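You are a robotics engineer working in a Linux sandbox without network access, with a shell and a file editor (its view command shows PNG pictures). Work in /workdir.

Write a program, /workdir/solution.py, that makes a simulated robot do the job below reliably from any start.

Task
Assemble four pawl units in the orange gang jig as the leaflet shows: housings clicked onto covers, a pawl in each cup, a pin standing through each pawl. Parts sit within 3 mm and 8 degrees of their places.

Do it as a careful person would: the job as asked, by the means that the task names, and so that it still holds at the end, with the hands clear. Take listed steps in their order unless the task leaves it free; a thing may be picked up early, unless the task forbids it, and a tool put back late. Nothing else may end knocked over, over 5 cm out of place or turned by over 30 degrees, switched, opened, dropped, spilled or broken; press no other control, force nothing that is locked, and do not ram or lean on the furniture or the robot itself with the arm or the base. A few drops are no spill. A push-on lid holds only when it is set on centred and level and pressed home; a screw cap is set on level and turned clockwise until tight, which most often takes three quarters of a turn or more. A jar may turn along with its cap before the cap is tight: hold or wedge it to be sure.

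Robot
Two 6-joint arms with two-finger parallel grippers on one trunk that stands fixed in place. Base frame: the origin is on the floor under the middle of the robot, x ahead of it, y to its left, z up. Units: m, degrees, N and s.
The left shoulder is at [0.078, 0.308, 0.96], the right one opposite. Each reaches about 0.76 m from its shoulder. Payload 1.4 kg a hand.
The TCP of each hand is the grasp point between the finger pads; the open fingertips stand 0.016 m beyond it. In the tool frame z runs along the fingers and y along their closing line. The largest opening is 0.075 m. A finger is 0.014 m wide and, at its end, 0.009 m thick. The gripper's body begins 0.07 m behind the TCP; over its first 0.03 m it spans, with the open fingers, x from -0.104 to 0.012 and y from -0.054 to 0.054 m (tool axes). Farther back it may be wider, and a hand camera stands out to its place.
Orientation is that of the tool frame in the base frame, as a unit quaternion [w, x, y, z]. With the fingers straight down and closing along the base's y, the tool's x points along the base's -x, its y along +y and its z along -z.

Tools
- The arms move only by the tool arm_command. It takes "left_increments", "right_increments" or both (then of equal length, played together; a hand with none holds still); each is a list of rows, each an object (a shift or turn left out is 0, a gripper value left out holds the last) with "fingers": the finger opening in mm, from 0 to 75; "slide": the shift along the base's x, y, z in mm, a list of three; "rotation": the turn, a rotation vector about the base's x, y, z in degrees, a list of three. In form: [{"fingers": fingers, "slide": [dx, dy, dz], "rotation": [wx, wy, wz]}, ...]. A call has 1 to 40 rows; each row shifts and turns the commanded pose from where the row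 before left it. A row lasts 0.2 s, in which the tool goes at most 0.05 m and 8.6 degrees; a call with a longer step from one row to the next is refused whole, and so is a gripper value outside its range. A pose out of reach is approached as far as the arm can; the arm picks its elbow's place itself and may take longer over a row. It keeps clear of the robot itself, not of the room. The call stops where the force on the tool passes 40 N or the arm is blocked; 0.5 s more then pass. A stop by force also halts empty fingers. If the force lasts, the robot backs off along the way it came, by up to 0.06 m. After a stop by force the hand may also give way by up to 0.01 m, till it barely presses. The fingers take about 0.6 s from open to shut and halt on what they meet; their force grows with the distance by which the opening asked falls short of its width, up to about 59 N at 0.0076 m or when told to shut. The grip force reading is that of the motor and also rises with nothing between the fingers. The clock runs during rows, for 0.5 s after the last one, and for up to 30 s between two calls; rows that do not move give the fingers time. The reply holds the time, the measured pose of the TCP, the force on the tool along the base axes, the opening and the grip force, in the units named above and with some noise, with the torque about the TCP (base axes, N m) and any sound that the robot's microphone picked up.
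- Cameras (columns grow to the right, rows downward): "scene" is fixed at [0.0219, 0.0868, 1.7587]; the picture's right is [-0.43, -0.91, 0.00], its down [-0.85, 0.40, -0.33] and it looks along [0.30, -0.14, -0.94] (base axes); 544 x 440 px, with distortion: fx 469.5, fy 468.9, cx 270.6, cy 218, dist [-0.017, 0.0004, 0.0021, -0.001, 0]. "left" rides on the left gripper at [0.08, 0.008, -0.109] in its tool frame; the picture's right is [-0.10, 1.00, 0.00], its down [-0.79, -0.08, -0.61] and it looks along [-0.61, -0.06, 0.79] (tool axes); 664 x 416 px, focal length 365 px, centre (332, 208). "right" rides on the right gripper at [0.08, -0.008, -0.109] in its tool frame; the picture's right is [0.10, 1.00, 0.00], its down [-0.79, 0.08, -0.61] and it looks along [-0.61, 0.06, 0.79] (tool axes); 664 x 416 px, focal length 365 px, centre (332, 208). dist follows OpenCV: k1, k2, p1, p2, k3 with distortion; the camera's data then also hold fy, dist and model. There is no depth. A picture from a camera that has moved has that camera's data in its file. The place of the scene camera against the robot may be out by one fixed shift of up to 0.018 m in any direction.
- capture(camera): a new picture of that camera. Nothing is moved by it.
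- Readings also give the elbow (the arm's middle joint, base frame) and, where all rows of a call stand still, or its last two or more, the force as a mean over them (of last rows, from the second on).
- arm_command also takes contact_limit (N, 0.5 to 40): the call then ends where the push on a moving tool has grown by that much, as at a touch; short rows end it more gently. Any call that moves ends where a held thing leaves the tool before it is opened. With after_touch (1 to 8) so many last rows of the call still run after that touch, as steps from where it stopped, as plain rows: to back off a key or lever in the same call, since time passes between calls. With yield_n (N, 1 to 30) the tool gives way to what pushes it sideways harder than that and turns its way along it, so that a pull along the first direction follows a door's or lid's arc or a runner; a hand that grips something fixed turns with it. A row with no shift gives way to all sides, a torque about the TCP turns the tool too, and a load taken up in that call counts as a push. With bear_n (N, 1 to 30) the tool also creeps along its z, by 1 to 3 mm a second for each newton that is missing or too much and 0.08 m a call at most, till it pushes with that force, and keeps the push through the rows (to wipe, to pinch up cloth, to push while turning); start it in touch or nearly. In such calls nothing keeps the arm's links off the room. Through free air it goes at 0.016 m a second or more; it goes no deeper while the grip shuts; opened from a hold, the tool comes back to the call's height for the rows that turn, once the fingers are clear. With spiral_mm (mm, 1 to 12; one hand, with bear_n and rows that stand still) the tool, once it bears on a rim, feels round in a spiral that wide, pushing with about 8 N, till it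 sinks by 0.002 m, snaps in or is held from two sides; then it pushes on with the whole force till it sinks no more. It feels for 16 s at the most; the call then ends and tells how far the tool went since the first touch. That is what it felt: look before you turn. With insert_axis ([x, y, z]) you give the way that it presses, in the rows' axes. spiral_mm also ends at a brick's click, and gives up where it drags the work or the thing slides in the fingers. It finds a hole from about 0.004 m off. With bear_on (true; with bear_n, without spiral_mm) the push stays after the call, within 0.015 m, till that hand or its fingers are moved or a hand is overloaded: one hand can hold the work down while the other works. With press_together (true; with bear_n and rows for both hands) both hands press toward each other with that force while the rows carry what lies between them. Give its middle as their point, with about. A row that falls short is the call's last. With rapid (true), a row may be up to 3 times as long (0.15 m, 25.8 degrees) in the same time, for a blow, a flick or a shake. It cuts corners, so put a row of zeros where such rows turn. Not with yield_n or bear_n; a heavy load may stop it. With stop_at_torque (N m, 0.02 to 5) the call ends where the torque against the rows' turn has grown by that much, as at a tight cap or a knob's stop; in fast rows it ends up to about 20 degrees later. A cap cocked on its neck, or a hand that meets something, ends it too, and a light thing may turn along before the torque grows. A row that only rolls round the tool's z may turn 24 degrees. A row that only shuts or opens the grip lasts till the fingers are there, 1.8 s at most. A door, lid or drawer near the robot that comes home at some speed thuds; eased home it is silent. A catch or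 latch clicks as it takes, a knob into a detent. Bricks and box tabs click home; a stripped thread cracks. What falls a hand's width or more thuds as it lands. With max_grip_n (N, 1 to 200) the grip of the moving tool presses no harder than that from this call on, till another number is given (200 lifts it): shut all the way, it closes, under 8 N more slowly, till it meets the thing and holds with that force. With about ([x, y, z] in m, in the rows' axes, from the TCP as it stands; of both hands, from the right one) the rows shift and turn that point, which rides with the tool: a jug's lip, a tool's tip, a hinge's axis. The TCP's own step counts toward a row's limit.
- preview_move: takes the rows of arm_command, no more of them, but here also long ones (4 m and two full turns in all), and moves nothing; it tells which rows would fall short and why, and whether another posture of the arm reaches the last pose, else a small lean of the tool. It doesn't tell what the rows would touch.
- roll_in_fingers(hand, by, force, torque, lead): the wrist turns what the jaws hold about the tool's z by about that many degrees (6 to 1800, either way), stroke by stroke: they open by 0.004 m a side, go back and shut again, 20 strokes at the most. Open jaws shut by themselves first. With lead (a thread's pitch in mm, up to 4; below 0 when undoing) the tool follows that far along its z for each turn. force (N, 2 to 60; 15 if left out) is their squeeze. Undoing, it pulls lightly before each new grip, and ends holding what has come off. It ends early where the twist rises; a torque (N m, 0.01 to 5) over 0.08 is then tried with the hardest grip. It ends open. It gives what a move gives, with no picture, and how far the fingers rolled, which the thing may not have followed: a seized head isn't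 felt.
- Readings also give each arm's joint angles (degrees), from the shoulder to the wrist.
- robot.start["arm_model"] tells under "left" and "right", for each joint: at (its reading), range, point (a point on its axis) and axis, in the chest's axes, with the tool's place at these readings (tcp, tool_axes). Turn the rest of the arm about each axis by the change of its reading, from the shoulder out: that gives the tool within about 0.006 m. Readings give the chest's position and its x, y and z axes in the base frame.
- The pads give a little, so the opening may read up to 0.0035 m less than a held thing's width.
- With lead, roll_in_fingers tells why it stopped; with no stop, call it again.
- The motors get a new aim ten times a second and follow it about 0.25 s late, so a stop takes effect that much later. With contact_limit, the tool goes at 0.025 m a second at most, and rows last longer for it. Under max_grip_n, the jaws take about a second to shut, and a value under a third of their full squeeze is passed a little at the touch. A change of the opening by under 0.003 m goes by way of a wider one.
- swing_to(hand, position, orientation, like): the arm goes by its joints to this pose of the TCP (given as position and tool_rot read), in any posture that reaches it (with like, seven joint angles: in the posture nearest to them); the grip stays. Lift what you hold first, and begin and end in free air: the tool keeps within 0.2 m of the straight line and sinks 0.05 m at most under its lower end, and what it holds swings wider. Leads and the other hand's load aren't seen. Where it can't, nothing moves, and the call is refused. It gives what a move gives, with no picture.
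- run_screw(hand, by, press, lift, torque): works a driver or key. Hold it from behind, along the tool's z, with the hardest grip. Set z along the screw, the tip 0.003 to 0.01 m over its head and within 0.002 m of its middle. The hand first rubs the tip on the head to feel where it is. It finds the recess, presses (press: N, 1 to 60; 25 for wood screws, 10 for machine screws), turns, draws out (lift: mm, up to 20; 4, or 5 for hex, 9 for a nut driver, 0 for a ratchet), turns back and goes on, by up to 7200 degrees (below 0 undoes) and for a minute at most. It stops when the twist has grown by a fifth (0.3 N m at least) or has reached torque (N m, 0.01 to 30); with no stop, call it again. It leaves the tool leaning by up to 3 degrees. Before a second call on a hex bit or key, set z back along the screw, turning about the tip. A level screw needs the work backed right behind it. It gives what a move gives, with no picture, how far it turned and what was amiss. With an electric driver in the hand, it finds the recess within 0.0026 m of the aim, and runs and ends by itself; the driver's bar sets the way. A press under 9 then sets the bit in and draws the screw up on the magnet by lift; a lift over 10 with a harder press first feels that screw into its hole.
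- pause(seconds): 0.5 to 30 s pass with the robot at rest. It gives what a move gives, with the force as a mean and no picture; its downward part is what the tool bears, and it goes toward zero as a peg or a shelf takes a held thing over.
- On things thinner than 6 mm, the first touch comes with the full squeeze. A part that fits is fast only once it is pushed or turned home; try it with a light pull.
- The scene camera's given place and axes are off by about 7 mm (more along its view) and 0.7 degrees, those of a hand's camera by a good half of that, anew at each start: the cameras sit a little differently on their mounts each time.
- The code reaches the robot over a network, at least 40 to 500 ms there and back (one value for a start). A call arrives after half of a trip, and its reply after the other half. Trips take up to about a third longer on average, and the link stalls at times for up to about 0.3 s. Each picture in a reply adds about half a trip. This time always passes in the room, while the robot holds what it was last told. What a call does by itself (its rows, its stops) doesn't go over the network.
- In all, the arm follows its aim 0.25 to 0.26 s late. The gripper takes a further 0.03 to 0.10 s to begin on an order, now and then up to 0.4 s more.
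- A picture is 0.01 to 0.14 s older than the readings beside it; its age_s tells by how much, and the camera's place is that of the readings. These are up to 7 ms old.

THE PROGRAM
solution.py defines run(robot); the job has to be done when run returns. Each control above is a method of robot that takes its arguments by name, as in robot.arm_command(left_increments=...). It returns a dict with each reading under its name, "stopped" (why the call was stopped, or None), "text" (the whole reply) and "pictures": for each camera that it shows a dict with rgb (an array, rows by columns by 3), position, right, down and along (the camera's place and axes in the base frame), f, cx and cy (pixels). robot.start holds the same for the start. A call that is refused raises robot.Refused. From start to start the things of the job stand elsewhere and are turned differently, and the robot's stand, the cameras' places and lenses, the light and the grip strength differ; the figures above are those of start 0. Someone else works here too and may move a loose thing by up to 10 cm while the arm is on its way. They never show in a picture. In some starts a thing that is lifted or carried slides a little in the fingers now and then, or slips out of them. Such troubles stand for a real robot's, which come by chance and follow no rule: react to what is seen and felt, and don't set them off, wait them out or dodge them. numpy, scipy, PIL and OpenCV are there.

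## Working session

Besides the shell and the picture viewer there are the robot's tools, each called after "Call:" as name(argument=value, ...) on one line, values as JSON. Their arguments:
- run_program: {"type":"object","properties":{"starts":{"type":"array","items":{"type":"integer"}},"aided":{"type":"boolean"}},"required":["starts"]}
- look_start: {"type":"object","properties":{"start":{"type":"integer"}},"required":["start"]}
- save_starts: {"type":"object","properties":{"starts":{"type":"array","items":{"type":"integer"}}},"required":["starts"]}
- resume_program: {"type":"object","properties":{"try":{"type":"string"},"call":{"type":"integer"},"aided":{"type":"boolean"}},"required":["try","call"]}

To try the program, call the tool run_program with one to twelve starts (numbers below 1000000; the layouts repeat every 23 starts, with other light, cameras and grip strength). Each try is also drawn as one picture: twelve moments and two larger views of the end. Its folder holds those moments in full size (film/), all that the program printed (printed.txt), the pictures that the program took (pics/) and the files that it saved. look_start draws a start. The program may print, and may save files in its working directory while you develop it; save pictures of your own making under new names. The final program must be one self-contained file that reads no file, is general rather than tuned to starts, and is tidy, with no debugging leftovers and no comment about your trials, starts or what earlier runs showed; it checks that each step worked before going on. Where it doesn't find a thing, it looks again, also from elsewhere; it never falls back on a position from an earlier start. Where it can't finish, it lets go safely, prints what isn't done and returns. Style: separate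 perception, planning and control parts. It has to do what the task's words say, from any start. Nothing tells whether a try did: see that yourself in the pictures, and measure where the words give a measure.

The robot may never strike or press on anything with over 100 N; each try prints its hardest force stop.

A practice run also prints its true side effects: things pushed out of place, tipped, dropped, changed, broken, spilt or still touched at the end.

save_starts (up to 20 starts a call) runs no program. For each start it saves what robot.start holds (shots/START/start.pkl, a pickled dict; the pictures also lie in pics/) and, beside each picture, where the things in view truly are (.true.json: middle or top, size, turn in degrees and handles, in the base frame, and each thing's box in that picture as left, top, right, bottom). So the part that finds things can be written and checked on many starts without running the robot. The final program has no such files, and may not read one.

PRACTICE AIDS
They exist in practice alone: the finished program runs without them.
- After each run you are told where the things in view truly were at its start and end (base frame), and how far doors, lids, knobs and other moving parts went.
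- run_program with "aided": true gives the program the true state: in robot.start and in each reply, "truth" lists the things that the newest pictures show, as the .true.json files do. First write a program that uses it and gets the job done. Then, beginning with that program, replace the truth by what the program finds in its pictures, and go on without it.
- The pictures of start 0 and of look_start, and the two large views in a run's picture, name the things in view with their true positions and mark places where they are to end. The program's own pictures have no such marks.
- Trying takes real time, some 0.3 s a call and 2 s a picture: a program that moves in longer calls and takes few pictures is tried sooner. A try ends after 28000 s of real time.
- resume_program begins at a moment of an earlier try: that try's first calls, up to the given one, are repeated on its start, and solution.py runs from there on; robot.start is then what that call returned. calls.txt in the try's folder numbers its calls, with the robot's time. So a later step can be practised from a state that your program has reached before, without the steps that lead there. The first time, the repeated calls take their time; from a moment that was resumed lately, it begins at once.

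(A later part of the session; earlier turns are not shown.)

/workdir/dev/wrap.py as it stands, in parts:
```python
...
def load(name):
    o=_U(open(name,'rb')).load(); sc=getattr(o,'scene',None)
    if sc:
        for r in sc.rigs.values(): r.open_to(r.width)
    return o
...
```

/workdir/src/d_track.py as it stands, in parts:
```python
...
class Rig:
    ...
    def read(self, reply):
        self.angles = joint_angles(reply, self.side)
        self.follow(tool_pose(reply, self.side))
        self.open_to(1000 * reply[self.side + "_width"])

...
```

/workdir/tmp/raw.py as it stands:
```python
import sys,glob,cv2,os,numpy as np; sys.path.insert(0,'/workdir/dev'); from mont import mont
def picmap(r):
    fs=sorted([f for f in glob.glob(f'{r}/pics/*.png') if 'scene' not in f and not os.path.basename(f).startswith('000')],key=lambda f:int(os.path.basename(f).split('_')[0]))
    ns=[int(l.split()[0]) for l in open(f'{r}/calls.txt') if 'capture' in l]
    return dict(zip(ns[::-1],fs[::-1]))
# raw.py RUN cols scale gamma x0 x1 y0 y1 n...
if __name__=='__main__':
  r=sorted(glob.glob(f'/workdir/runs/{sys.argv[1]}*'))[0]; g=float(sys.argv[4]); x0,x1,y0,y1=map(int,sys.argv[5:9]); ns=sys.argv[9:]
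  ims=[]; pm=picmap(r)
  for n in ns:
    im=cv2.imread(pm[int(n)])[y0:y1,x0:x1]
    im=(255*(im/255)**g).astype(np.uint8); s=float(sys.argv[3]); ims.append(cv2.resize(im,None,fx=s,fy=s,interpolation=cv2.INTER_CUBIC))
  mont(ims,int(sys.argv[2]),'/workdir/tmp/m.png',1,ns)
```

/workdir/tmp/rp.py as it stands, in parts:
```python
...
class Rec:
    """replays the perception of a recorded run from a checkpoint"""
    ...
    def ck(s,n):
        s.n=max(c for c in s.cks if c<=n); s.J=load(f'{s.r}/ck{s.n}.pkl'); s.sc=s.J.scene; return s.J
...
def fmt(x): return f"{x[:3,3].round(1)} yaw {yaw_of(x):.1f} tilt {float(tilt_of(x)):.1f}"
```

View /workdir/tmp/m.png

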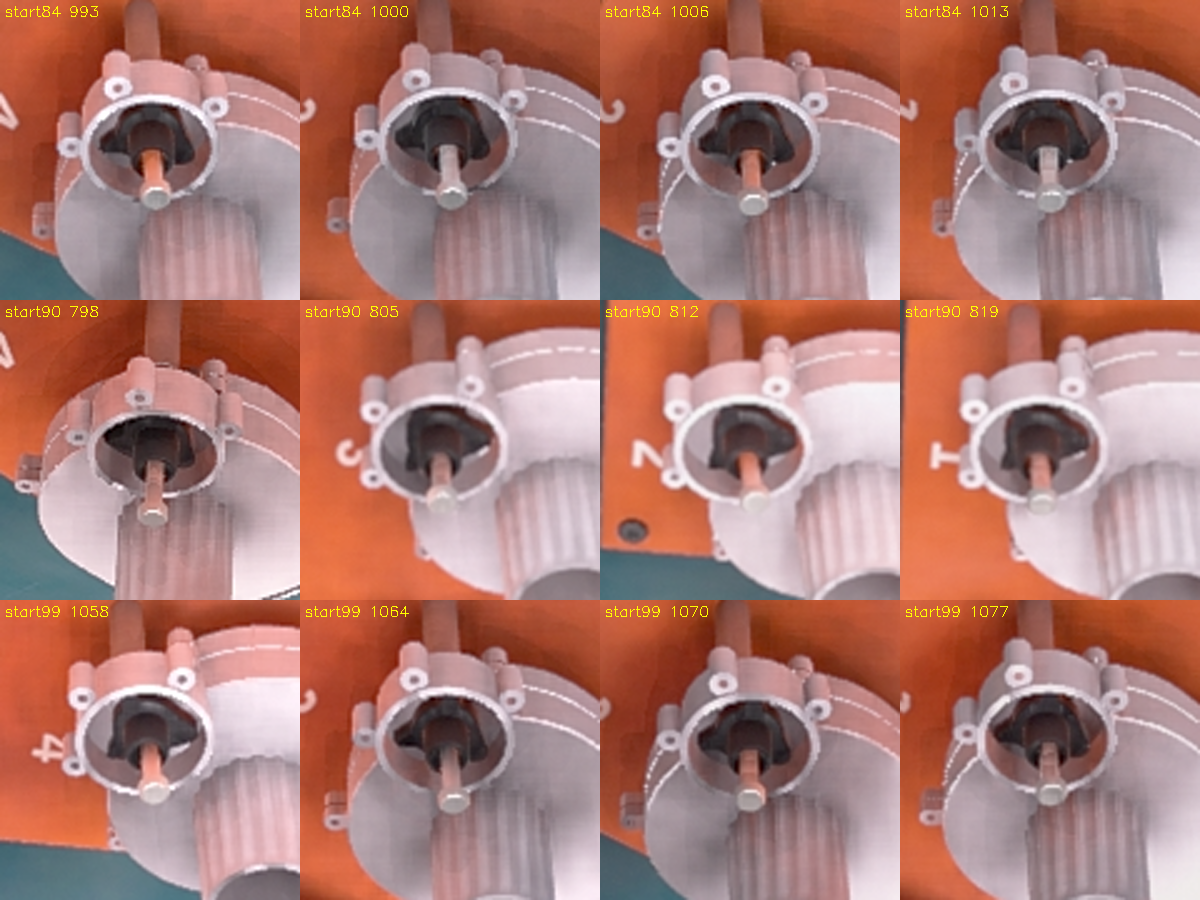

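```bash
cd /workdir; export OMP_NUM_THREADS=1 OPENBLAS_NUM_THREADS=1; python3 tmp/raw.py 040_start86 2 0.9 0.8 0 664 0 416 107 117 120 124; grep "^\[1\(09\|12\) " runs/040_start86/log.txt | cut -c1-700; sed -n 104,117p runs/040_start86/calls.txt | cut -c1-200; ls runs/040_start86/film; cat > tmp/q4.py <<'E'
exec(open('/workdir/tmp/rp.py').read())
R=Rec('040_start86'); J=R.ck(104); sc=R.sc
for b in sc.bodies: print(b.kind, fmt(b.pose))
for n in range(104,117):
    d=R.raw.get(n)
    if d: print(n,{k:(np.round(v,1).tolist() if not isinstance(v,(str,bool,type(None))) and np.size(v)<8 else '') for k,v in d.items()})
E
python3 tmp/q4.py; sed -n 160,244p src/c_models.py
```

```text
[109 284s] TEXT stopped in row 7 (right hand): the force on the tool passed its limit at 40 N (the readings are from after the stop); the commanded pose is now the measured one | right joints allow a turn about the tool's z of: [40.0, 0.0] / stops so far: 1, the hardest at 40 N / stopped in row 7 (right hand): the force on the tool passed its limit at 40 N (the readings are from after the stop); the commanded pose is now the measured one
[112 291s] TEXT stopped in row 8 (right hand): the force on the tool passed its limit at 40 N (the readings are from after the stop); the commanded pose is now the measured one | right joints allow a turn about the tool's z of: [40.0, 0.0] / stops so far: 2, the hardest at 40 N / stopped in row 8 (right hand): the force on the tool passed its limit at 40 N (the readings are from after the stop); the commanded pose is now the measured one
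104 274.8 s arm_command
105 277.1 s arm_command
106 279.2 s arm_command
107 279.7 s capture
108 282.0 s arm_command
109 284.4 s arm_command
110 286.5 s arm_command
111 288.3 s arm_command
112 290.8 s arm_command
113 292.9 s arm_command
114 294.7 s arm_command
115 297.5 s arm_command
116 302.0 s arm_command
117 302.4 s capture
00_0s.png
01_68s.png
02_140s.png
03_207s.png
04_311s.png
05_448s.png
06_699s.png
07_1013s.png
08_1253s.png
09_1464s.png
10_1813s.png
11_2039s.png
jig [380.8  60.6   0.1] yaw -2.0 tilt 0.1
housing [446.4 382.8   0.1] yaw 42.2 tilt 0.0
housing [328.9 236.   -0. ] yaw 34.4 tilt 0.0
housing [564.7  51.1  -0.3] yaw -169.9 tilt 0.0
rack [ 527.6 -164.6   -0.5] yaw -1.9 tilt 0.2
cover [ 414.  -293.1   -0. ] yaw -40.8 tilt 0.1
cover [ 291.1 -167.3    0.3] yaw 12.3 tilt 0.1
housing [331.2 413.9   0.1] yaw -161.6 tilt 0.0
strip [543.5 275.   -0. ] yaw -1.8 tilt 0.2
cover [ 619.6 -250.3    0. ] yaw -153.8 tilt 0.2
leaflet [635.  85.   0.] yaw -3.0 tilt 0.0
pin [ 525.4 -230.6    7.4] yaw -1.9 tilt 0.2
pin [ 526.8 -186.6    7.5] yaw -1.9 tilt 0.2
pin [ 528.2 -142.6    7.5] yaw -1.9 tilt 0.4
pin [529.8 -98.6   7.6] yaw -1.9 tilt 0.2
cover [430.6   8.5  18.7] yaw -1.8 tilt 0.3
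104 {'n': 104, 't': 274.8, 'side': '', 'aim': '', 'rows': 20, 'fing': [], 'read': '', 'F': [-7.4, -2.6, -0.1], 'T': [0.1, -0.0, 0.0], 'qa': [14.0, 70.2, 0.0, 26.2, 65.6, 125.7, 72.7], 'q': [0.2, 1.2, 0.5, 1.1, 2.2, 1.3], 'qc': [0.2, 1.2, 0.5, 1.1, 2.2, 1.3], 'held': '', 'terms': '', 'tag': ''}
105 {'n': 105, 't': 277.1, 'side': '', 'aim': '', 'rows': 7, 'fing': [], 'read': '', 'F': [1.9, 0.9, 0.6], 'T': [0.0, -0.0, 0.0], 'qa': [14.3, 69.9, 0.0, 31.8, 60.5, 125.7, 72.3], 'q': [0.2, 1.2, 0.6, 1.1, 2.2, 1.3], 'qc': [0.3, 1.2, 0.6, 1.0, 2.2, 1.3], 'held': '', 'terms': '', 'tag': ''}
106 {'n': 106, 't': 279.2, 'side': '', 'aim': '', 'rows': 5, 'fing': [75.0], 'read': '', 'F': [-4.8, -2.7, -0.1], 'T': [0.0, -0.0, 0.0], 'qa': [14.3, 69.9, 0.0, 31.2, 60.9, 125.7, 72.3], 'q': [0.2, 1.2, 0.5, 1.1, 2.2, 1.3], 'qc': [0.2, 1.2, 0.6, 1.1, 2.2, 1.3], 'held': '', 'terms': '', 'tag': ''}
108 {'n': 108, 't': 282.0, 'side': '', 'aim': '', 'rows': 5, 'fing': [75.0], 'read': '', 'F': [-4.4, -0.5, -0.2], 'T': [0.0, -0.0, 0.0], 'qa': [14.2, 70.0, 0.0, 30.2, 61.6, 125.7, 72.3], 'q': [0.2, 1.2, 0.5, 1.1, 2.2, 1.3], 'qc': [0.2, 1.2, 0.5, 1.1, 2.2, 1.3], 'held': '', 'terms': '', 'tag': ''}
111 {'n': 111, 't': 288.3, 'side': '', 'aim': '', 'rows': 5, 'fing': [75.0], 'read': '', 'F': [6.8, 2.9, 0.6], 'T': [0.0, 0.0, 0.0], 'qa': [14.4, 69.0, 0.0, 30.8, 68.1, 125.5, 72.3], 'q': [0.3, 1.2, 0.5, 1.2, 2.2, 1.3], 'qc': [0.3, 1.2, 0.5, 1.2, 2.2, 1.3], 'held': '', 'terms': '', 'tag': ''}
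114 {'n': 114, 't': 294.7, 'side': '', 'aim': '', 'rows': 5, 'fing': [75.0], 'read': '', 'F': [8.3, 1.8, 0.5], 'T': [-0.0, 0.1, 0.0], 'qa': [14.5, 69.0, 0.0, 28.1, 70.2, 125.6, 72.4], 'q': [0.3, 1.2, 0.5, 1.2, 2.2, 1.3], 'qc': [0.3, 1.2, 0.5, 1.2, 2.2, 1.3], 'held': '', 'terms': '', 'tag': ''}
115 {'n': 115, 't': 297.5, 'side': '', 'aim': '', 'rows': 9, 'fing': [], 'read': '', 'F': [0.2, -0.4, -0.7], 'T': [0.0, -0.2, 0.0], 'qa': [14.7, 63.1, 0.0, 28.2, 72.9, 125.6, 72.7], 'q': [0.3, 1.1, 0.5, 1.3, 2.2, 1.3], 'qc': [0.3, 1.1, 0.5, 1.3, 2.2, 1.3], 'held': '', 'terms': '', 'tag': ''}
116 {'n': 116, 't': 302.0, 'side': '', 'aim': '', 'rows': 17, 'fing': [], 'read': '', 'F': [-5.3, -0.7, -1.9], 'T': [0.0, -0.0, -0.0], 'qa': [7.9, 56.8, 0.0, 34.0, 72.4, 92.5, 6.5], 'q': [0.1, 1.0, 0.6, 1.3, 1.6, 0.1], 'qc': [0.1, 1.1, 0.4, 1.3, 1.6, 0.1], 'held': '', 'terms': '', 'tag': ''}
    def __init__(self, start, side):
        model = start["arm_model"][side]
        used = np.linalg.norm(model["axis"], axis=1) > 0.5
        chest = pose(1000 * np.array(start["chest position"]), orthogonal(np.transpose(start["chest axes"])))
        self.home = np.array(model["at"])[used] * DEG
        self.limits = np.array(model["range"])[used].T * DEG
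        self.points = apply(chest, 1000 * np.array(model["point"])[used])
        self.axes = unit(np.array(model["axis"])[used] @ chest[:3, :3].T)
        self.tool = chest @ pose(1000 * np.array(model["tcp"]), orthogonal(np.transpose(model["tool_axes"])))
        self.wrist = self.points[4] + self.axes[4] * ((self.points[5] - self.points[4]) @ self.axes[4])

    def motions(self, joints):
        """How each link has moved from its home pose, for one posture or for many."""
        motion, result = np.eye(4), []
        for axis, point, angle in zip(self.axes, self.points, np.moveaxis(joints - self.home, -1, 0)):
            rotation = turn(axis, angle)
            motion = motion @ pose(point - rotation @ point, rotation)
            result.append(motion)
        return result

    def forward(self, joints):
        return self.motions(joints)[-1] @ self.tool

    def screws(self, joints):
        """A point on each joint's axis, and the axis."""
        motions = self.motions(joints)
        return (np.array([apply(m, point) for m, point in zip(motions, self.points)]),
                np.array([m[:3, :3] @ axis for m, axis in zip(motions, self.axes)]))

    def jacobian(self, joints, point=(0, 0, 0)):
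        """How a point of the tool shifts and how the tool turns with each joint, in the base's axes."""
        points, axes = self.screws(joints)
        return np.c_[np.cross(axes, apply(self.forward(joints), point) - points), axes].T

    def fitted(self, tool, angles):
        """The posture that best agrees with rounded readings of the tool's pose and of the joints."""
        guess, weights = self.forward(angles), np.repeat([DEG, 1], 3)
        misses = np.r_[(tool - guess)[:3, 3], rotvec(tool @ inv(guess))]
        rows = self.jacobian(angles) * weights[:, None]
        return angles + np.linalg.solve(rows.T @ rows + np.eye(6), rows.T @ (misses * weights))

    def inverse(self, tool):
        """The posture for one tool pose or for many; not a number where it is out of reach."""
        slew, pitch, _, _, yaw, roll = self.axes
        base, shoulder, elbow, hand = self.points[:4]
        motion = tool @ inv(self.tool)
        q1 = angle_about(slew, self.wrist - base, motion[..., :3, :3] @ self.wrist + motion[..., :3, 3] - base)
        back = turn(slew, -q1)
        motion = pose(base - back @ base, back) @ motion
        rotation = motion[..., :3, :3]
        pointing = rotation @ roll
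        q5 = (np.arcsin(np.clip(pointing @ pitch, -1, 1)) - np.arcsin(roll @ pitch)) \
            * np.sign(np.cross(yaw, roll) @ pitch)
        total = angle_about(pitch, turn(yaw, q5) @ roll, pointing)
        rest = turn(yaw, -q5) @ turn(pitch, -total) @ rotation
        q6 = angle_about(roll, yaw, rest @ yaw)
        reach = rotation @ self.wrist + motion[..., :3, 3] - turn(pitch, total) @ (self.wrist - hand) - shoulder
        upper, fore = elbow - shoulder, hand - elbow
        cosine = (np.sum(reach ** 2, -1) - upper @ upper - fore @ fore) \
            / (2 * np.linalg.norm(upper) * np.linalg.norm(fore))
        q3 = np.arccos(np.where(np.abs(cosine) <= 1, cosine, np.nan)) - angle_about(pitch, upper, fore)
        q2 = angle_about(pitch, upper + turn(pitch, q3) @ fore, reach)
        joints = self.home + np.stack([q1, q2, q3, total - q2 - q3, q5, q6], -1)
        return (joints + np.pi) % (2 * np.pi) - np.pi

    def posture(self, tool):
        """The posture for one tool pose, with the model's rounding errors worked out."""
        return self.inverse(tool @ inv(self.forward(self.inverse(tool))) @ tool)

    def slack(self, joints):
        """Degrees from the nearest joint limit or the stretched elbow; negative if unreachable."""
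        gaps = np.minimum(joints - self.limits[0], self.limits[1] - joints) / DEG
        gaps[..., 2] = (gaps[..., 2] - 8) / 2
        return np.nan_to_num(gaps.min(-1), nan=-90)

    def loads(self, joints):
        """The torque that the links' weight puts on each joint, roughly, in newton metres."""
        points, axes = self.screws(joints)
        masses = ((1, (points[1] + points[2]) / 2, 1.2), (2, (points[2] + points[3]) / 2, 1.0),
                  (3, points[4], 0.45), (4, points[5], 0.4),
                  (5, apply(self.forward(joints), (-40, 0, -90)), 0.7))
        return sum((np.arange(6) <= link) * (np.cross(centre - points, -0.00981 * mass * UP) * axes).sum(1)
                   for link, centre, mass in masses)
```

View /workdir/tmp/m.png

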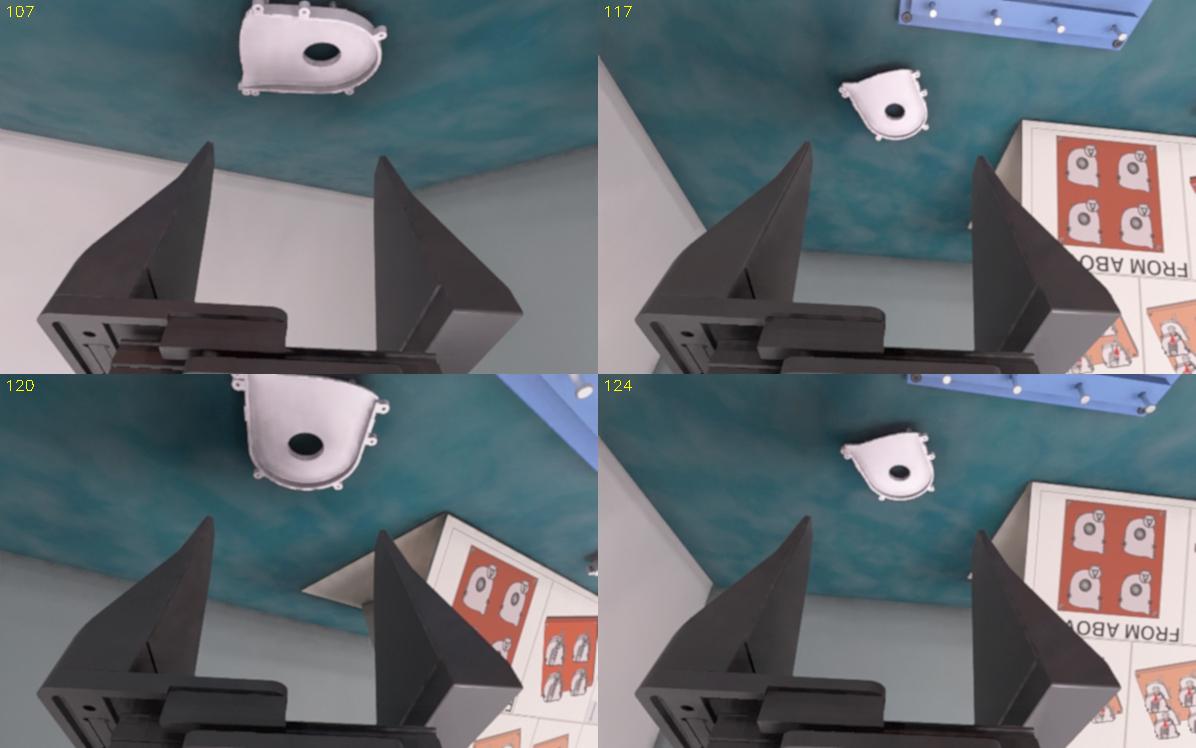

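```bash
cd /workdir; export OMP_NUM_THREADS=1 OPENBLAS_NUM_THREADS=1; cat > tmp/q5.py <<'E'
import glob,pickle,numpy as np
rows=[]
for r in sorted(glob.glob('/workdir/runs/03[789]_*')+glob.glob('/workdir/runs/04*')):
    try: f=open(r+'/raw.pkl','rb')
    except: continue
    prev={}
    try:
        while 1:
            d=pickle.load(f); q=np.degrees(d['q']); e=np.degrees(d['q']-d['qc'])
            p=prev.get(d['side'],q); prev[d['side']]=q
            rows.append((r[-11:],d['n'],d['side'][0],q,e,q-p,d['F'],d['rows']))
    except EOFError: pass
q3=np.array([r[3][2] for r in rows]); e=np.array([r[4] for r in rows]); F=np.array([np.linalg.norm(r[6]) for r in rows])
for lo in range(10,140,5):
    m=(q3>=lo)&(q3<lo+5)
    if m.any(): print(lo,m.sum(),'e3 mean %.2f sd %.2f'%(np.nanmean(e[m,2]),np.nanstd(e[m,2])),'pitch sum mean %.2f sd %.2f'%(np.nanmean(e[m,1:4].sum(1)),np.nanstd(e[m,1:4].sum(1))),'F50 %.1f max %.1f'%(np.median(F[m]),F[m].max()))
for r in rows:
    if r[3][2]<33: print(r[0],r[1],r[2],r[3].round(1),r[4].round(1),r[5].round(1)[1:4],r[6],r[7])
E
python3 tmp/q5.py | cut -c1-200 | head -120
```

```text
10 1 e3 mean -3.05 sd 0.00 pitch sum mean 0.94 sd 0.00 F50 0.9 max 0.9
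15 30 e3 mean -10.33 sd 4.78 pitch sum mean 0.08 sd 1.52 F50 3.1 max 7.0
20 89 e3 mean -7.22 sd 4.24 pitch sum mean -0.19 sd 1.93 F50 3.7 max 7.8
25 132 e3 mean -4.95 sd 4.05 pitch sum mean -0.25 sd 1.23 F50 3.5 max 9.6
30 212 e3 mean -3.88 sd 3.78 pitch sum mean -0.14 sd 0.58 F50 3.1 max 12.8
35 298 e3 mean -1.96 sd 2.96 pitch sum mean -0.15 sd 0.38 F50 2.9 max 10.9
40 461 e3 mean -0.21 sd 1.63 pitch sum mean -0.07 sd 0.43 F50 2.9 max 12.6
45 761 e3 mean 0.03 sd 0.95 pitch sum mean -0.06 sd 0.44 F50 2.5 max 11.3
50 978 e3 mean -0.02 sd 0.74 pitch sum mean -0.09 sd 0.37 F50 2.2 max 15.4
55 1224 e3 mean -0.02 sd 0.53 pitch sum mean -0.06 sd 0.38 F50 1.9 max 12.5
60 871 e3 mean -0.09 sd 0.66 pitch sum mean -0.01 sd 0.37 F50 2.0 max 13.0
65 1020 e3 mean -0.14 sd 0.59 pitch sum mean -0.08 sd 0.38 F50 1.9 max 18.5
70 732 e3 mean -0.04 sd 0.55 pitch sum mean -0.07 sd 0.44 F50 1.8 max 19.3
75 519 e3 mean 0.06 sd 0.57 pitch sum mean -0.02 sd 0.40 F50 1.8 max 20.3
80 874 e3 mean 0.00 sd 0.50 pitch sum mean -0.09 sd 0.38 F50 1.5 max 14.4
85 727 e3 mean -0.03 sd 0.37 pitch sum mean -0.03 sd 0.36 F50 1.5 max 13.7
90 744 e3 mean 0.01 sd 0.40 pitch sum mean -0.05 sd 0.35 F50 1.4 max 14.6
95 660 e3 mean -0.05 sd 0.38 pitch sum mean -0.12 sd 0.37 F50 1.3 max 16.7
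100 553 e3 mean -0.04 sd 0.30 pitch sum mean -0.04 sd 0.38 F50 1.4 max 15.4
105 576 e3 mean -0.01 sd 0.37 pitch sum mean -0.06 sd 0.34 F50 1.3 max 17.4
110 383 e3 mean 0.05 sd 0.32 pitch sum mean -0.04 sd 0.32 F50 1.3 max 15.6
115 324 e3 mean -0.02 sd 0.35 pitch sum mean -0.00 sd 0.31 F50 1.3 max 17.4
120 381 e3 mean -0.01 sd 0.27 pitch sum mean -0.02 sd 0.36 F50 1.2 max 5.5
125 256 e3 mean -0.00 sd 0.28 pitch sum mean -0.02 sd 0.35 F50 1.2 max 24.4
130 198 e3 mean -0.06 sd 0.39 pitch sum mean 0.05 sd 0.39 F50 1.3 max 35.1
135 363 e3 mean -0.02 sd 0.20 pitch sum mean 0.14 sd 0.51 F50 1.3 max 7.5
37_start100 213 l [ 2.  75.6 25.3 39.  94.4  7.8] [-0.2  1.4 -4.3  2.3 -0.4 -0.3] [ 19.  -35.9  16.4] [-1.9, 0.8, 0.2] 4
37_start100 214 l [ 2.  76.8 23.5 39.9 94.4  7.8] [-0.   1.3 -2.1  1.1  0.  -0. ] [ 1.2 -1.8  0.9] [1.3, -0.3, 0.0] 5
37_start100 222 l [ 2.  74.1 29.5 37.  94.8  7.9] [ 0.   0.7 -0.1  0.2  0.1  0. ] [-1.9 -6.2  8.3] [0.0, -0.3, -0.3] 10
37_start100 224 l [ 2.  74.3 27.3 39.  94.8  7.9] [ 0.  -0.4  0.9 -0.5  0.  -0. ] [ 0.2 -2.2  2. ] [7.8, 1.8, 0.1] 4
37_start100 455 l [44.7 67.6 28.1 74.1 88.6  2.1] [-0.2  0.2 -0.7  0.4 -0.1  0.2] [  9.7 -19.6  -0.7] [-2.9, 3.0, -1.4] 25
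37_start101 32 l [ 15.9  78.   24.4  80.1  77.1 103.4] [-0.1  1.8 -1.9  1.8 -0.2 -0.2] [ 21.  -34.5  15.4] [7.1, -1.5, -0.7] 4
37_start101 34 l [ 15.9  80.1  23.5  80.4  77.2 103.5] [-0.   1.  -1.2  0.6 -0.   0. ] [ 2.1 -0.9  0.3] [4.3, -1.5, -1.2] 5
37_start101 35 l [ 15.4  77.   19.5  86.4  77.2 103. ] [ 0.   1.2 -2.6  0.9  0.   0. ] [-3.1 -4.   6. ] [1.8, -0.9, 0.0] 9
37_start101 268 l [27.1 63.3 32.2 68.7 91.3 -3.5] [-0.2  2.  -6.   2.4 -0.7 -0.2] [ 25.2 -41.6  -4.1] [3.6, -1.7, 0.9] 18
37_start101 299 l [58.  71.7 27.8 60.2 90.5 -2.8] [-0.4  1.9 -5.6  2.1 -0.5 -0.3] [ -1.2 -10.   10. ] [1.9, -2.8, 0.1] 10
37_start101 1134 l [  2.9  72.6  27.4  77.1  85.8 -42.1] [-0.2  0.9 -0.7  0.3  0.3  0.2] [ 4.  -7.9  3.1] [6.3, -0.5, 0.3] 21
37_start101 1163 l [ -2.7  72.5  32.2  82.2  93.9 107.3] [ 0.2  4.6 -9.6  6.3  0.7  0.4] [ 1.9 -4.3  3.6] [1.9, 0.4, 0.1] 1
37_start101 1164 l [ -2.6  76.9  26.3  86.6  94.  107.4] [  0.3   6.  -12.4   8.1   0.6   0.5] [ 4.3 -5.9  4.4] [8.0, 0.6, -2.4] 1
37_start101 1165 l [ -2.4  77.5  25.6  87.4  94.2 107.6] [  0.2   4.6 -10.3   6.1   0.6   0.5] [ 0.6 -0.7  0.8] [-6.6, -0.1, 0.3] 1
37_start101 1166 l [ -2.5  77.2  26.5  87.5  94.2 107.7] [ 0.1  4.2 -9.2  5.7  0.4  0.4] [-0.3  0.9  0.1] [-5.8, -0.7, 0.8] 1
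37_start101 1167 l [ -2.4  77.   26.9  87.4  94.3 107.7] [ 0.2  3.9 -9.   5.1  0.6  0.4] [-0.2  0.4 -0.1] [-5.8, -0.7, 0.9] 1
37_start101 1168 l [ -2.4  76.5  27.9  87.2  94.4 107.7] [ 0.1  3.5 -8.1  5.   0.5  0.4] [-0.5  1.  -0.1] [-2.4, 0.0, 0.6] 1
37_start101 1169 l [ -2.3  76.4  27.5  87.7  94.8 107.9] [ 0.2  3.5 -8.8  5.1  0.8  0.6] [-0.1 -0.4  0.4] [5.4, 0.6, -0.3] 1
37_start101 1170 l [ -2.2  76.4  27.5  87.8  94.8 107.9] [ 0.1  3.6 -8.7  5.   0.5  0.4] [0.  0.  0.1] [-1.0, 0.6, 1.0] 1
37_start101 1171 l [ -2.2  76.4  27.5  87.8  94.8 107.9] [ 0.1  3.6 -8.7  4.9  0.4  0.4] [0. 0. 0.] [-0.6, 0.0, 0.1] 1
37_start101 1172 l [ -2.2  76.4  27.5  87.8  94.8 107.9] [ 0.1  3.6 -8.7  4.9  0.4  0.4] [0. 0. 0.] [0.2, 0.5, 0.0] 1
37_start101 1173 l [ -2.3  75.2  29.9  86.6  94.7 107.9] [ 0.1  2.4 -6.4  3.7  0.4  0.4] [-1.2  2.4 -1.2] [-6.1, -0.6, -0.2] 1
37_start101 1174 l [ -2.2  73.5  32.4  84.7  94.8 107.9] [ 0.2  1.  -4.9  2.3  0.4  0.3] [-1.7  2.5 -1.9] [0.9, -0.5, -1.1] 1
37_start101 1175 l [ -2.3  74.4  31.1  85.6  95.  108. ] [ 0.   3.2 -7.7  4.6  0.6  0.5] [ 0.9 -1.3  0.9] [6.0, -0.3, -0.5] 1
37_start101 1176 l [ -2.2  74.4  31.3  85.5  95.1 108. ] [ 0.2  2.6 -6.7  3.9  0.5  0.3] [-0.   0.2 -0.1] [-1.0, 0.5, -0.6] 1
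37_start101 1177 l [ -2.2  74.5  30.9  85.8  95.1 108. ] [ 0.2  2.8 -7.2  4.2  0.5  0.4] [ 0.1 -0.4  0.3] [3.2, -0.5, -0.4] 1
37_start101 1178 l [ -2.3  73.7  32.   83.6  95.5 108.1] [ 0.   2.8 -6.   3.7  0.8  0.4] [-0.9  1.1 -2.2] [-7.6, 1.3, -0.6] 1
37_start101 1179 l [ -2.2  74.1  30.7  83.6  95.5 108.1] [ 0.2  3.8 -7.9  4.7  1.1  0.4] [ 0.4 -1.3  0. ] [-6.2, 0.0, 0.0] 1
37_start101 1180 l [ -2.1  72.2  32.6  81.9  95.5 108.1] [ 0.1  1.8 -5.3  2.7  1.1  0.3] [-1.9  1.9 -1.8] [-8.7, -1.1, 0.2] 1
37_start101 1183 l [ -2.   72.6  32.6  82.2  95.8 108.3] [ 0.1  2.4 -7.1  4.   0.4  0.3] [ 0.6 -0.8  0.4] [-1.3, -0.2, -0.4] 1
37_start101 1184 l [ -2.   72.6  32.6  82.2  95.8 108.3] [ 0.1  2.  -6.4  3.7  0.5  0.4] [ 0.  0. -0.] [-0.8, -0.6, 0.5] 1
37_start101 1185 l [ -1.9  74.2  30.3  83.7  96.  108.3] [ 0.1  3.6 -8.7  5.2  0.6  0.4] [ 1.6 -2.3  1.5] [-4.5, 0.5, 1.4] 1
37_start101 1186 l [ -1.9  75.3  29.4  84.7  96.  108.3] [ 0.1  3.9 -8.3  5.2  0.4  0.4] [ 1.2 -0.9  1. ] [-3.7, 0.0, -0.1] 1
37_start101 1187 l [ -1.9  75.2  29.7  84.8  96.2 108.3] [ 0.1  3.2 -7.5  4.5  0.7  0.4] [-0.1  0.3  0.1] [-6.9, -0.2, 0.4] 1
37_start101 1188 l [ -1.8  74.6  31.   84.4  96.4 108.5] [ 0.2  2.7 -6.4  3.9  0.6  0.5] [-0.6  1.3 -0.4] [-8.2, 0.9, 0.1] 1
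37_start101 1189 l [ -1.7  75.   28.8  84.6  96.4 108.5] [ 0.2  3.9 -9.2  5.3  1.   0.4] [ 0.3 -2.1  0.3] [0.2, 0.1, 0.3] 1
37_start101 1190 l [ -1.8  74.1  30.9  83.7  96.5 108.5] [ 0.1  2.1 -6.   3.6  0.6  0.4] [-0.9  2.1 -0.9] [2.2, -0.2, -0.4] 1
37_start101 1191 l [ -1.7  75.   29.4  84.5  96.9 108.6] [ 0.2  3.5 -8.6  4.8  0.8  0.4] [ 0.9 -1.5  0.7] [1.1, 0.4, 0.7] 1
37_start101 1192 l [ -1.8  75.2  28.9  84.8  96.9 108.6] [ 0.   3.3 -8.2  4.7  0.4  0.4] [ 0.3 -0.5  0.3] [-2.5, 0.2, 0.5] 1
37_start101 1193 l [ -1.8  75.3  28.8  84.8  96.9 108.6] [ 0.1  3.2 -8.1  4.6  0.5  0.4] [ 0.  -0.1  0. ] [2.2, -0.4, 1.0] 1
37_start101 1194 l [ -1.8  74.7  30.2  84.1  96.9 108.6] [ 0.1  2.6 -6.7  3.9  0.4  0.4] [-0.5  1.4 -0.7] [-1.9, 0.5, -0.6] 1
37_start101 1195 l [ -1.6  75.   29.6  84.7  97.2 108.7] [ 0.2  3.2 -8.1  4.8  0.7  0.5] [ 0.2 -0.7  0.6] [8.6, 0.5, -0.8] 1
37_start101 1196 l [ -1.7  74.1  32.   83.6  97.1 108.7] [ 0.1  2.1 -5.2  3.3  0.4  0.4] [-0.9  2.4 -1.1] [-2.4, -0.1, -0.5] 1
37_start101 1197 l [ -1.6  74.6  30.5  84.5  97.3 108.7] [ 0.1  3.2 -8.1  4.7  0.6  0.3] [ 0.5 -1.5  0.9] [8.1, 0.3, -0.4] 1
37_start101 1198 l [ -1.8  74.6  30.8  84.6  97.3 108.7] [-0.1  2.9 -7.   4.2  0.4  0.4] [-0.   0.3  0.1] [1.8, 0.0, -1.1] 1
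37_start101 1204 l [ -1.8  72.6  32.9  82.5  97.1 108.8] [ 0.2  2.9 -7.3  4.3  1.1  0.5] [-0.2 -1.3 -0.6] [7.7, -0.9, -0.6] 1
37_start101 1205 l [ -1.6  73.3  31.2  83.2  96.7 108.8] [ 0.3  3.9 -8.1  4.9  1.   0.4] [ 0.6 -1.7  0.7] [-4.7, 0.4, -0.2] 1
37_start101 1206 l [ -1.7  73.1  30.7  83.5  96.7 108.8] [ 0.1  3.4 -7.4  4.4  1.1  0.3] [-0.1 -0.4  0.4] [-7.0, 0.7, -0.5] 1
37_start101 1207 l [ -1.6  75.4  26.8  86.7  96.7 108.8] [  0.1   5.9 -11.1   7.2   1.1   0.3] [ 2.2 -3.9  3.1] [-2.0, -0.3, 0.5] 1
37_start101 1208 l [ -1.6  74.2  28.1  85.4  96.8 108.8] [ 0.1  3.6 -8.   4.7  1.2  0.3] [-1.1  1.3 -1.3] [-1.9, 0.0, 0.0] 1
37_start101 1209 l [ -1.6  75.5  24.6  87.3  96.9 108.9] [  0.2   5.5 -11.8   7.    1.1   0.5] [ 1.3 -3.5  1.9] [6.4, 0.2, -0.9] 1
37_start101 1210 l [ -1.4  73.8  29.1  84.4  97.2 109.1] [ 0.2  2.  -6.6  3.2  0.7  0.6] [-1.7  4.5 -2.9] [-6.7, -0.2, 0.6] 1
37_start101 1211 l [ -1.3  74.   29.3  84.1  97.5 109.3] [ 0.3  2.7 -7.8  4.3  0.8  0.6] [ 0.2  0.2 -0.2] [0.8, 0.2, -0.3] 1
37_start101 1212 l [ -1.3  74.8  28.1  84.9  97.5 109.2] [ 0.1  3.3 -9.   5.2  0.4  0.3] [ 0.8 -1.2  0.7] [-1.5, -0.3, 0.1] 1
37_start101 1213 l [ -1.2  74.8  28.   84.9  97.5 109.3] [ 0.1  3.1 -8.5  4.8  0.5  0.4] [ 0.  -0.1  0. ] [-0.5, -0.1, 0.7] 1
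37_start101 1214 l [ -1.3  74.8  28.   84.9  97.5 109.2] [ 0.1  3.1 -8.6  4.8  0.4  0.4] [ 0. -0. -0.] [-0.2, 0.6, 0.1] 1
37_start101 1215 l [ -1.2  75.8  27.7  85.3  97.7 109.4] [ 0.1  4.  -8.8  5.3  0.6  0.5] [ 1.  -0.3  0.4] [-7.2, -0.1, -0.2] 1
37_start101 1216 l [ -1.1  75.6  28.4  85.3  97.9 109.5] [ 0.2  3.5 -8.1  4.9  0.7  0.4] [-0.2  0.7 -0. ] [-7.7, -0.1, 0.7] 1
37_start101 1217 l [ -1.   75.2  29.6  84.9  98.2 109.6] [ 0.3  3.  -7.1  4.4  0.7  0.5] [-0.5  1.2 -0.3] [-2.9, 0.9, -0.5] 1
37_start101 1218 l [ -1.   74.8  30.5  84.7  98.4 109.6] [ 0.1  2.9 -6.8  4.1  0.6  0.4] [-0.4  0.9 -0.2] [-7.3, 0.5, 0.6] 1
37_start101 1219 l [ -0.9  73.9  31.4  83.9  98.3 109.6] [ 0.1  2.3 -6.5  3.4  0.3  0.4] [-0.8  0.9 -0.8] [8.5, 0.3, -0.5] 1
37_start101 1220 l [ -0.9  74.5  30.4  84.8  98.5 109.7] [ 0.1  3.3 -8.   4.9  0.6  0.4] [ 0.6 -1.   0.9] [-1.9, 0.0, 0.6] 1
37_start101 1221 l [ -0.9  73.4  32.9  83.6  98.5 109.8] [ 0.1  1.9 -4.8  3.   0.4  0.4] [-1.1  2.5 -1.2] [-2.3, -0.9, -0.8] 1
37_start101 1232 l [ -0.8  73.   32.   83.4  99.3 110.1] [ 0.1  3.3 -8.1  4.9  0.4  0.4] [ 1.3 -2.1  1.3] [-0.5, -0.4, 0.5] 1
37_start101 1233 l [ -0.8  73.4  31.7  83.6  99.3 110.2] [ 0.1  2.8 -7.   4.1  0.5  0.4] [ 0.4 -0.2  0.2] [5.5, -0.1, -0.1] 1
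37_start101 1234 l [ -0.8  72.8  32.9  82.7  99.3 110.2] [ 0.1  2.1 -5.7  3.   0.5  0.4] [-0.6  1.1 -0.9] [6.2, 0.0, -0.9] 1
37_start101 1235 l [ -0.8  74.1  30.2  84.2  99.4 110.2] [ 0.1  3.7 -9.2  5.3  0.5  0.4] [ 1.3 -2.7  1.5] [0.7, 0.9, 0.4] 1
37_start101 1236 l [ -0.8  75.6  27.8  85.7  99.4 110.3] [ 0.1  4.4 -9.9  5.9  0.5  0.4] [ 1.5 -2.4  1.6] [4.1, 0.8, 0.7] 1
37_start101 1237 l [ -0.7  75.1  28.9  85.3  99.5 110.3] [ 0.1  3.3 -7.7  4.5  0.6  0.4] [-0.5  1.1 -0.5] [-1.2, 0.6, -0.5] 1
37_start101 1238 l [ -0.8  76.   27.6  86.1  99.6 110.3] [ 0.1  4.3 -9.4  5.4  0.5  0.4] [ 0.9 -1.3  0.8] [-6.3, -0.2, 1.8] 1
37_start101 1239 l [ -0.7  73.2  30.7  83.7  99.5 110.4] [ 0.2  1.7 -5.8  3.1  1.1  0.4] [-2.9  3.1 -2.3] [-2.1, 0.0, 0.2] 1
37_start101 1240 l [ -0.7  72.9  29.3  84.5  99.5 110.4] [ 0.2  3.5 -8.7  5.   1.2  0.4] [-0.3 -1.4  0.8] [6.7, 1.3, -0.4] 1
37_start101 1241 l [ -0.6  73.6  26.1  86.4  99.5 110.5] [  0.1   4.8 -11.1   6.4   1.1   0.4] [ 0.7 -3.1  1.9] [5.0, 0.4, 0.9] 1
37_start101 1242 l [ -0.6  71.9  27.5  86.1  99.5 110.6] [ 0.2  3.2 -8.4  4.8  1.1  0.4] [-1.8  1.4 -0.3] [4.2, 0.4, -0.3] 1
37_start101 1243 l [ -0.5  73.3  30.6  84.6  99.7 110.6] [ 0.2  2.8 -5.8  3.5  0.6  0.4] [ 1.5  3.2 -1.5] [-6.6, 0.3, -1.3] 1
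37_start101 1255 l [ -0.2  73.2  32.5  83.2 100.5 111. ] [ 0.1  2.9 -8.   4.6  0.5  0.4] [ 1.1 -2.   1. ] [8.3, 0.1, -0.1] 1
37_start101 1256 l [ -0.3  74.2  30.7  84.4 100.7 111. ] [-0.   3.5 -8.4  5.1  0.7  0.3] [ 0.9 -1.8  1.2] [6.4, 0.0, -0.7] 1
37_start101 1257 l [ -0.4  74.2  29.7  84.7 100.5 111.1] [ 0.1  3.8 -8.3  4.9  0.8  0.4] [ 0.  -1.   0.3] [0.8, 0.6, -0.3] 1
37_start101 1258 l [ -0.3  72.7  30.4  84.  100.6 111.1] [ 0.2  2.4 -7.1  3.9  1.2  0.3] [-1.6  0.7 -0.8] [1.8, 0.2, -0.2] 1
37_start101 1264 l [  0.   73.2  31.7  83.4 101.7 111.3] [ 0.2  3.1 -7.8  4.4  0.8  0.5] [ 0.7 -1.3  0.6] [8.9, -0.2, -1.1] 1
37_start101 1265 l [1.000e-01 7.340e+01 3.160e+01 8.340e+01 1.018e+02 1.113e+02] [ 0.2  2.8 -7.   4.   0.5  0.3] [ 0.2 -0.1  0. ] [8.1, 1.1, -0.6] 1
37_start101 1266 l [  0.   73.4  32.   83.4 101.8 111.3] [ 0.   2.8 -6.5  4.   0.4  0.3] [0.  0.4 0. ] [-1.5, 0.7, -0.2] 1
37_start101 1292 l [  0.5  73.1  32.2  82.5 102.6 112. ] [ 0.1  3.8 -7.5  4.2  0.8  0.4] [ 0.4 -1.   1.7] [1.9, -0.3, -1.6] 1
37_start101 1293 l [  0.5  73.2  30.3  84.4 102.6 112. ] [ 0.1  3.6 -8.6  5.1  1.   0.3] [ 0.1 -1.9  1.8] [7.8, -0.5, 0.4] 1
37_start101 1294 l [  0.6  71.5  32.1  83.5 102.6 112.1] [ 0.2  2.3 -5.7  3.2  0.9  0.4] [-1.6  1.8 -0.9] [1.0, -0.6, -0.7] 1
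37_start101 1295 l [  0.7  71.8  32.8  83.2 102.8 112.1] [ 0.1  2.1 -6.1  3.6  0.6  0.4] [ 0.2  0.7 -0.3] [-8.1, 0.2, 0.8] 1
37_start101 1296 l [  0.7  73.6  30.6  84.9 102.9 112.3] [ 0.1  3.9 -8.8  5.6  0.6  0.5] [ 1.8 -2.2  1.7] [-1.1, 0.1, 0.4] 1
37_start101 1297 l [  0.7  73.6  30.9  84.7 102.9 112.3] [ 0.1  2.9 -7.1  4.1  0.4  0.3] [ 0.   0.3 -0.1] [1.1, -0.7, -0.3] 1
37_start101 1298 l [  0.7  73.3  31.5  84.5 102.9 112.3] [ 0.1  2.7 -6.6  3.9  0.4  0.4] [-0.3  0.6 -0.3] [0.3, 0.9, 0.8] 1
37_start101 1299 l [  0.8  74.9  28.6  86.2 103.2 112.5] [ 0.2  4.4 -9.9  5.8  0.7  0.5] [ 1.6 -2.9  1.7] [5.9, -0.3, -0.7] 1
37_start101 1300 l [  0.8  74.9  29.1  86.1 103.2 112.5] [ 0.1  3.6 -7.9  4.7  0.5  0.3] [-0.   0.5 -0.1] [5.6, -0.3, -1.0] 1
37_start101 1301 l [  0.8  74.7  29.4  86.1 103.3 112.6] [ 0.1  3.5 -7.9  4.7  0.5  0.5] [-0.2  0.3  0. ] [2.9, -0.3, -0.7] 1
37_start101 1302 l [  0.9  75.   29.   86.4 103.4 112.6] [ 0.1  3.8 -8.5  4.9  0.5  0.4] [ 0.2 -0.5  0.3] [-4.6, 0.9, 0.4] 1
37_start101 1303 l [  0.8  74.5  28.1  86.1 103.5 112.6] [ 0.1  3.7 -9.   5.2  0.5  0.4] [-0.5 -0.8 -0.3] [6.0, -0.4, 0.2] 1Traceback (most recent call last):
  File "/workdir/tmp/q5.py", line 18, in <module>
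    if r[3][2]<33: print(r[0],r[1],r[2],r[3].round(1),r[4].round(1),r[5].round(1)[1:4],r[6],r[7])
                   ~~~~~^^^^^^^^^^^^^^^^^^^^^^^^^^^^^^^^^^^^^^^^^^^^^^^^^^^^^^^^^^^^^^^^^^^^^^^^^
BrokenPipeError: [Errno 32] Broken pipe
```

```bash
cd /workdir; export OMP_NUM_THREADS=1 OPENBLAS_NUM_THREADS=1; sed -i '/^for lo in/,$d' tmp/q5.py; cat >> tmp/q5.py <<'E'
np.set_printoptions(suppress=True)
last=None
for r in rows:
    if abs(r[4][1:4].sum())>1.4 and r[3][2]<45 and last!=(r[0],r[1]//12):
        last=(r[0],r[1]//12); print(r[0],r[1],r[2],r[3].round(),r[4].round(1)[1:4],r[5].round()[1:4],r[6])
print([ (r[0][-3:],r[1],round(r[3][2])) for r in rows if r[3][2]<30 and r[0][:3] in('039','040','39_','40_')][:60])
E
python3 tmp/q5.py | cut -c1-900 | head -40; python3 - <<'E'
import pickle
s=pickle.load(open('/workdir/shots/0/start.pkl','rb')); print(s['arm_model']['right'])
E
```

```text
37_start101 32 l [ 16.  78.  24.  80.  77. 103.] [ 1.8 -1.9  1.8] [ 21. -35.  15.] [7.1, -1.5, -0.7]
37_start101 268 l [27. 63. 32. 69. 91. -3.] [ 2.  -6.   2.4] [ 25. -42.  -4.] [3.6, -1.7, 0.9]
37_start101 296 l [58. 73. 38. 50. 91. -3.] [-0.5 -2.4  1.4] [-0.  2. -1.] [-1.6, 1.4, 2.7]
37_start101 1164 l [ -3.  77.  26.  87.  94. 107.] [  6.  -12.4   8.1] [ 4. -6.  4.] [8.0, 0.6, -2.4]
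37_start101 1207 l [ -2.  75.  27.  87.  97. 109.] [  5.9 -11.1   7.2] [ 2. -4.  3.] [-2.0, -0.3, 0.5]
37_start101 1244 l [ -0.  71.  34.  82. 100. 111.] [-0.1 -3.6  1.4] [-2.  4. -3.] [-2.6, 0.1, 0.8]
37_start101 1392 l [ -3.  75.  28.  85.  94. 107.] [  5.7 -10.4   6.7] [ 2. -4.  3.] [0.9, 0.5, -0.7]
37_start101 1566 l [-12.  84.  25.  77.  40. -58.] [ 4.6 -9.3  6.4] [ 2. -3.  3.] [6.8, 1.1, -3.3]
37_start101 1572 l [-12.  81.  26.  75.  39. -59.] [ 2.4 -8.1  4. ] [-4.  5. -4.] [-3.3, -1.2, 0.6]
37_start101 1585 l [-13.  87.  21.  83.  33. -60.] [  5.6 -10.7  10. ] [ 1. -1.  2.] [-6.4, -3.8, 0.9]
37_start101 1597 l [-14.  83.  28.  78.  29. -65.] [ 4.1 -7.8  5.2] [ 3. -3.  3.] [0.1, 0.5, 0.0]
37_start101 1608 l [-15.  85.  24.  84.  23. -71.] [  2.4 -10.9   3.7] [-5.  7. -5.] [5.3, 1.5, 5.2]
37_start101 1625 l [-15.  87.  20.  84.  24. -75.] [  5.9 -11.7   7.6] [ 3. -6.  4.] [-0.5, -1.0, -0.8]
37_start101 1634 l [-16.  84.  24.  85.  21. -81.] [ 0.6 -6.8  1.5] [-4.  5. -4.] [-2.9, -1.9, 4.4]
37_start101 1652 l [-16.  83.  25.  85.  21. -88.] [ 1.7 -4.8  1.6] [-3.  4. -3.] [1.8, 0.2, 0.3]
37_start101 1656 l [-16.  82.  28.  85.  18. -88.] [-0.3 -1.5 -1.2] [-5.  7. -5.] [-1.2, -1.1, 0.3]
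37_start101 1671 l [-16.  83.  28.  86.  19. -93.] [ 0.2 -2.8  0.6] [-2.  3. -2.] [-1.4, -2.7, 1.8]
37_start101 1680 l [-16.  86.  21.  88.  16. -96.] [ 2.1 -7.2  3.1] [ 0. -0. -0.] [-3.8, -0.6, 3.4]
037_start93 261 l [-4. 73. 24. 69. 89. -4.] [-2.   2.2 -1.8] [ 19. -34.  14.] [-7.3, -1.0, 0.7]
037_start93 267 l [ -2.  79.  15.  82.  81. -62.] [ 3.3 -0.9  2.3] [  7. -11.   9.] [-0.1, -0.5, -0.7]
038_start37 39 l [ 3. 74. 21. 74. 90.  0.] [-1.   1.6 -8.4] [ 21. -40.  20.] [-1.9, -0.5, -2.1]
039_start43 282 l [-2. 78. 45.  2. 89. 90.] [-0.3 -0.3 -2.8] [-0. -0.  2.] [7.2, -0.4, -0.5]
040_start84 166 r [ 41.  67.  44.  47.  63. -45.] [-2.7 -0.8  1.1] [-2.  5. -5.] [-0.5, -0.9, 6.9]
040_start86 104 r [ 14.  70.  26.  66. 126.  73.] [-0.5 -1.2  0. ] [ 17. -32.  10.] [-7.4, -2.6, -0.1]
040_start86 115 r [ 15.  63.  28.  73. 126.  73.] [-0.2 -1.3 -1.8] [-6.  0.  3.] [0.2, -0.4, -0.7]
[('t43', 357, 28), ('t43', 358, 29), ('t43', 381, 29), ('t43', 382, 29), ('t43', 483, 28), ('t43', 528, 24), ('t43', 529, 18), ('t43', 537, 27), ('t43', 1270, 22), ('t62', 87, 25), ('t62', 88, 25), ('t62', 102, 27), ('t83', 261, 27), ('t83', 262, 28), ('t83', 264, 30), ('t83', 270, 28), ('t88', 538, 20), ('t88', 539, 29), ('t88', 551, 29), ('118', 52, 25), ('118', 106, 26), ('118', 160, 23), ('118', 177, 23), ('t84', 323, 24), ('t86', 104, 26), ('t86', 114, 28), ('t86', 115, 28), ('t86', 180, 28), ('t86', 181, 26), ('t86', 183, 24), ('t98', 923, 27), ('t99', 950, 27), ('t99', 955, 28)]
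{'at': [-41.92, 3.65, 0.0, 94.77, 81.03, 90.64, -41.82], 'range': [[-148.0, 173.0], [-88.0, 118.0], [0.0, 0.0], [2.0, 175.0], [-88.0, 88.0], [2.0, 178.0], [-118.0, 118.0]], 'point': [[0.06, -0.3, -0.0409], [0.0749, -0.3133, 0.0], [0.0749, -0.3133, 0.0], [0.0874, -0.3246, 0.2635], [0.2743, -0.4924, 0.287], [0.3042, -0.5192, 0.2133], [0.2748, -0.4934, 0.1777]], 'axis': [[0.0, 0.0, 1.0], [0.6681, 0.7441, 0.0], [0.0, 0.0, 0.0], [0.6681, 0.7441, 0.0], [0.6681, 0.7441, 0.0], [-0.744, 0.6681, -0.0096], [-0.0003, -0.0148, -0.9999]], 'slides': [False, False, False, False, False, False, False], 'tcp': [0.2307, -0.4952, 0.0467], 'tool_axes': [[-1.0, 0.0018, 0.0003], [0.0018, 0.9999, -0.0148], [-0.0003, -0.0148, -0.9999]]}
```

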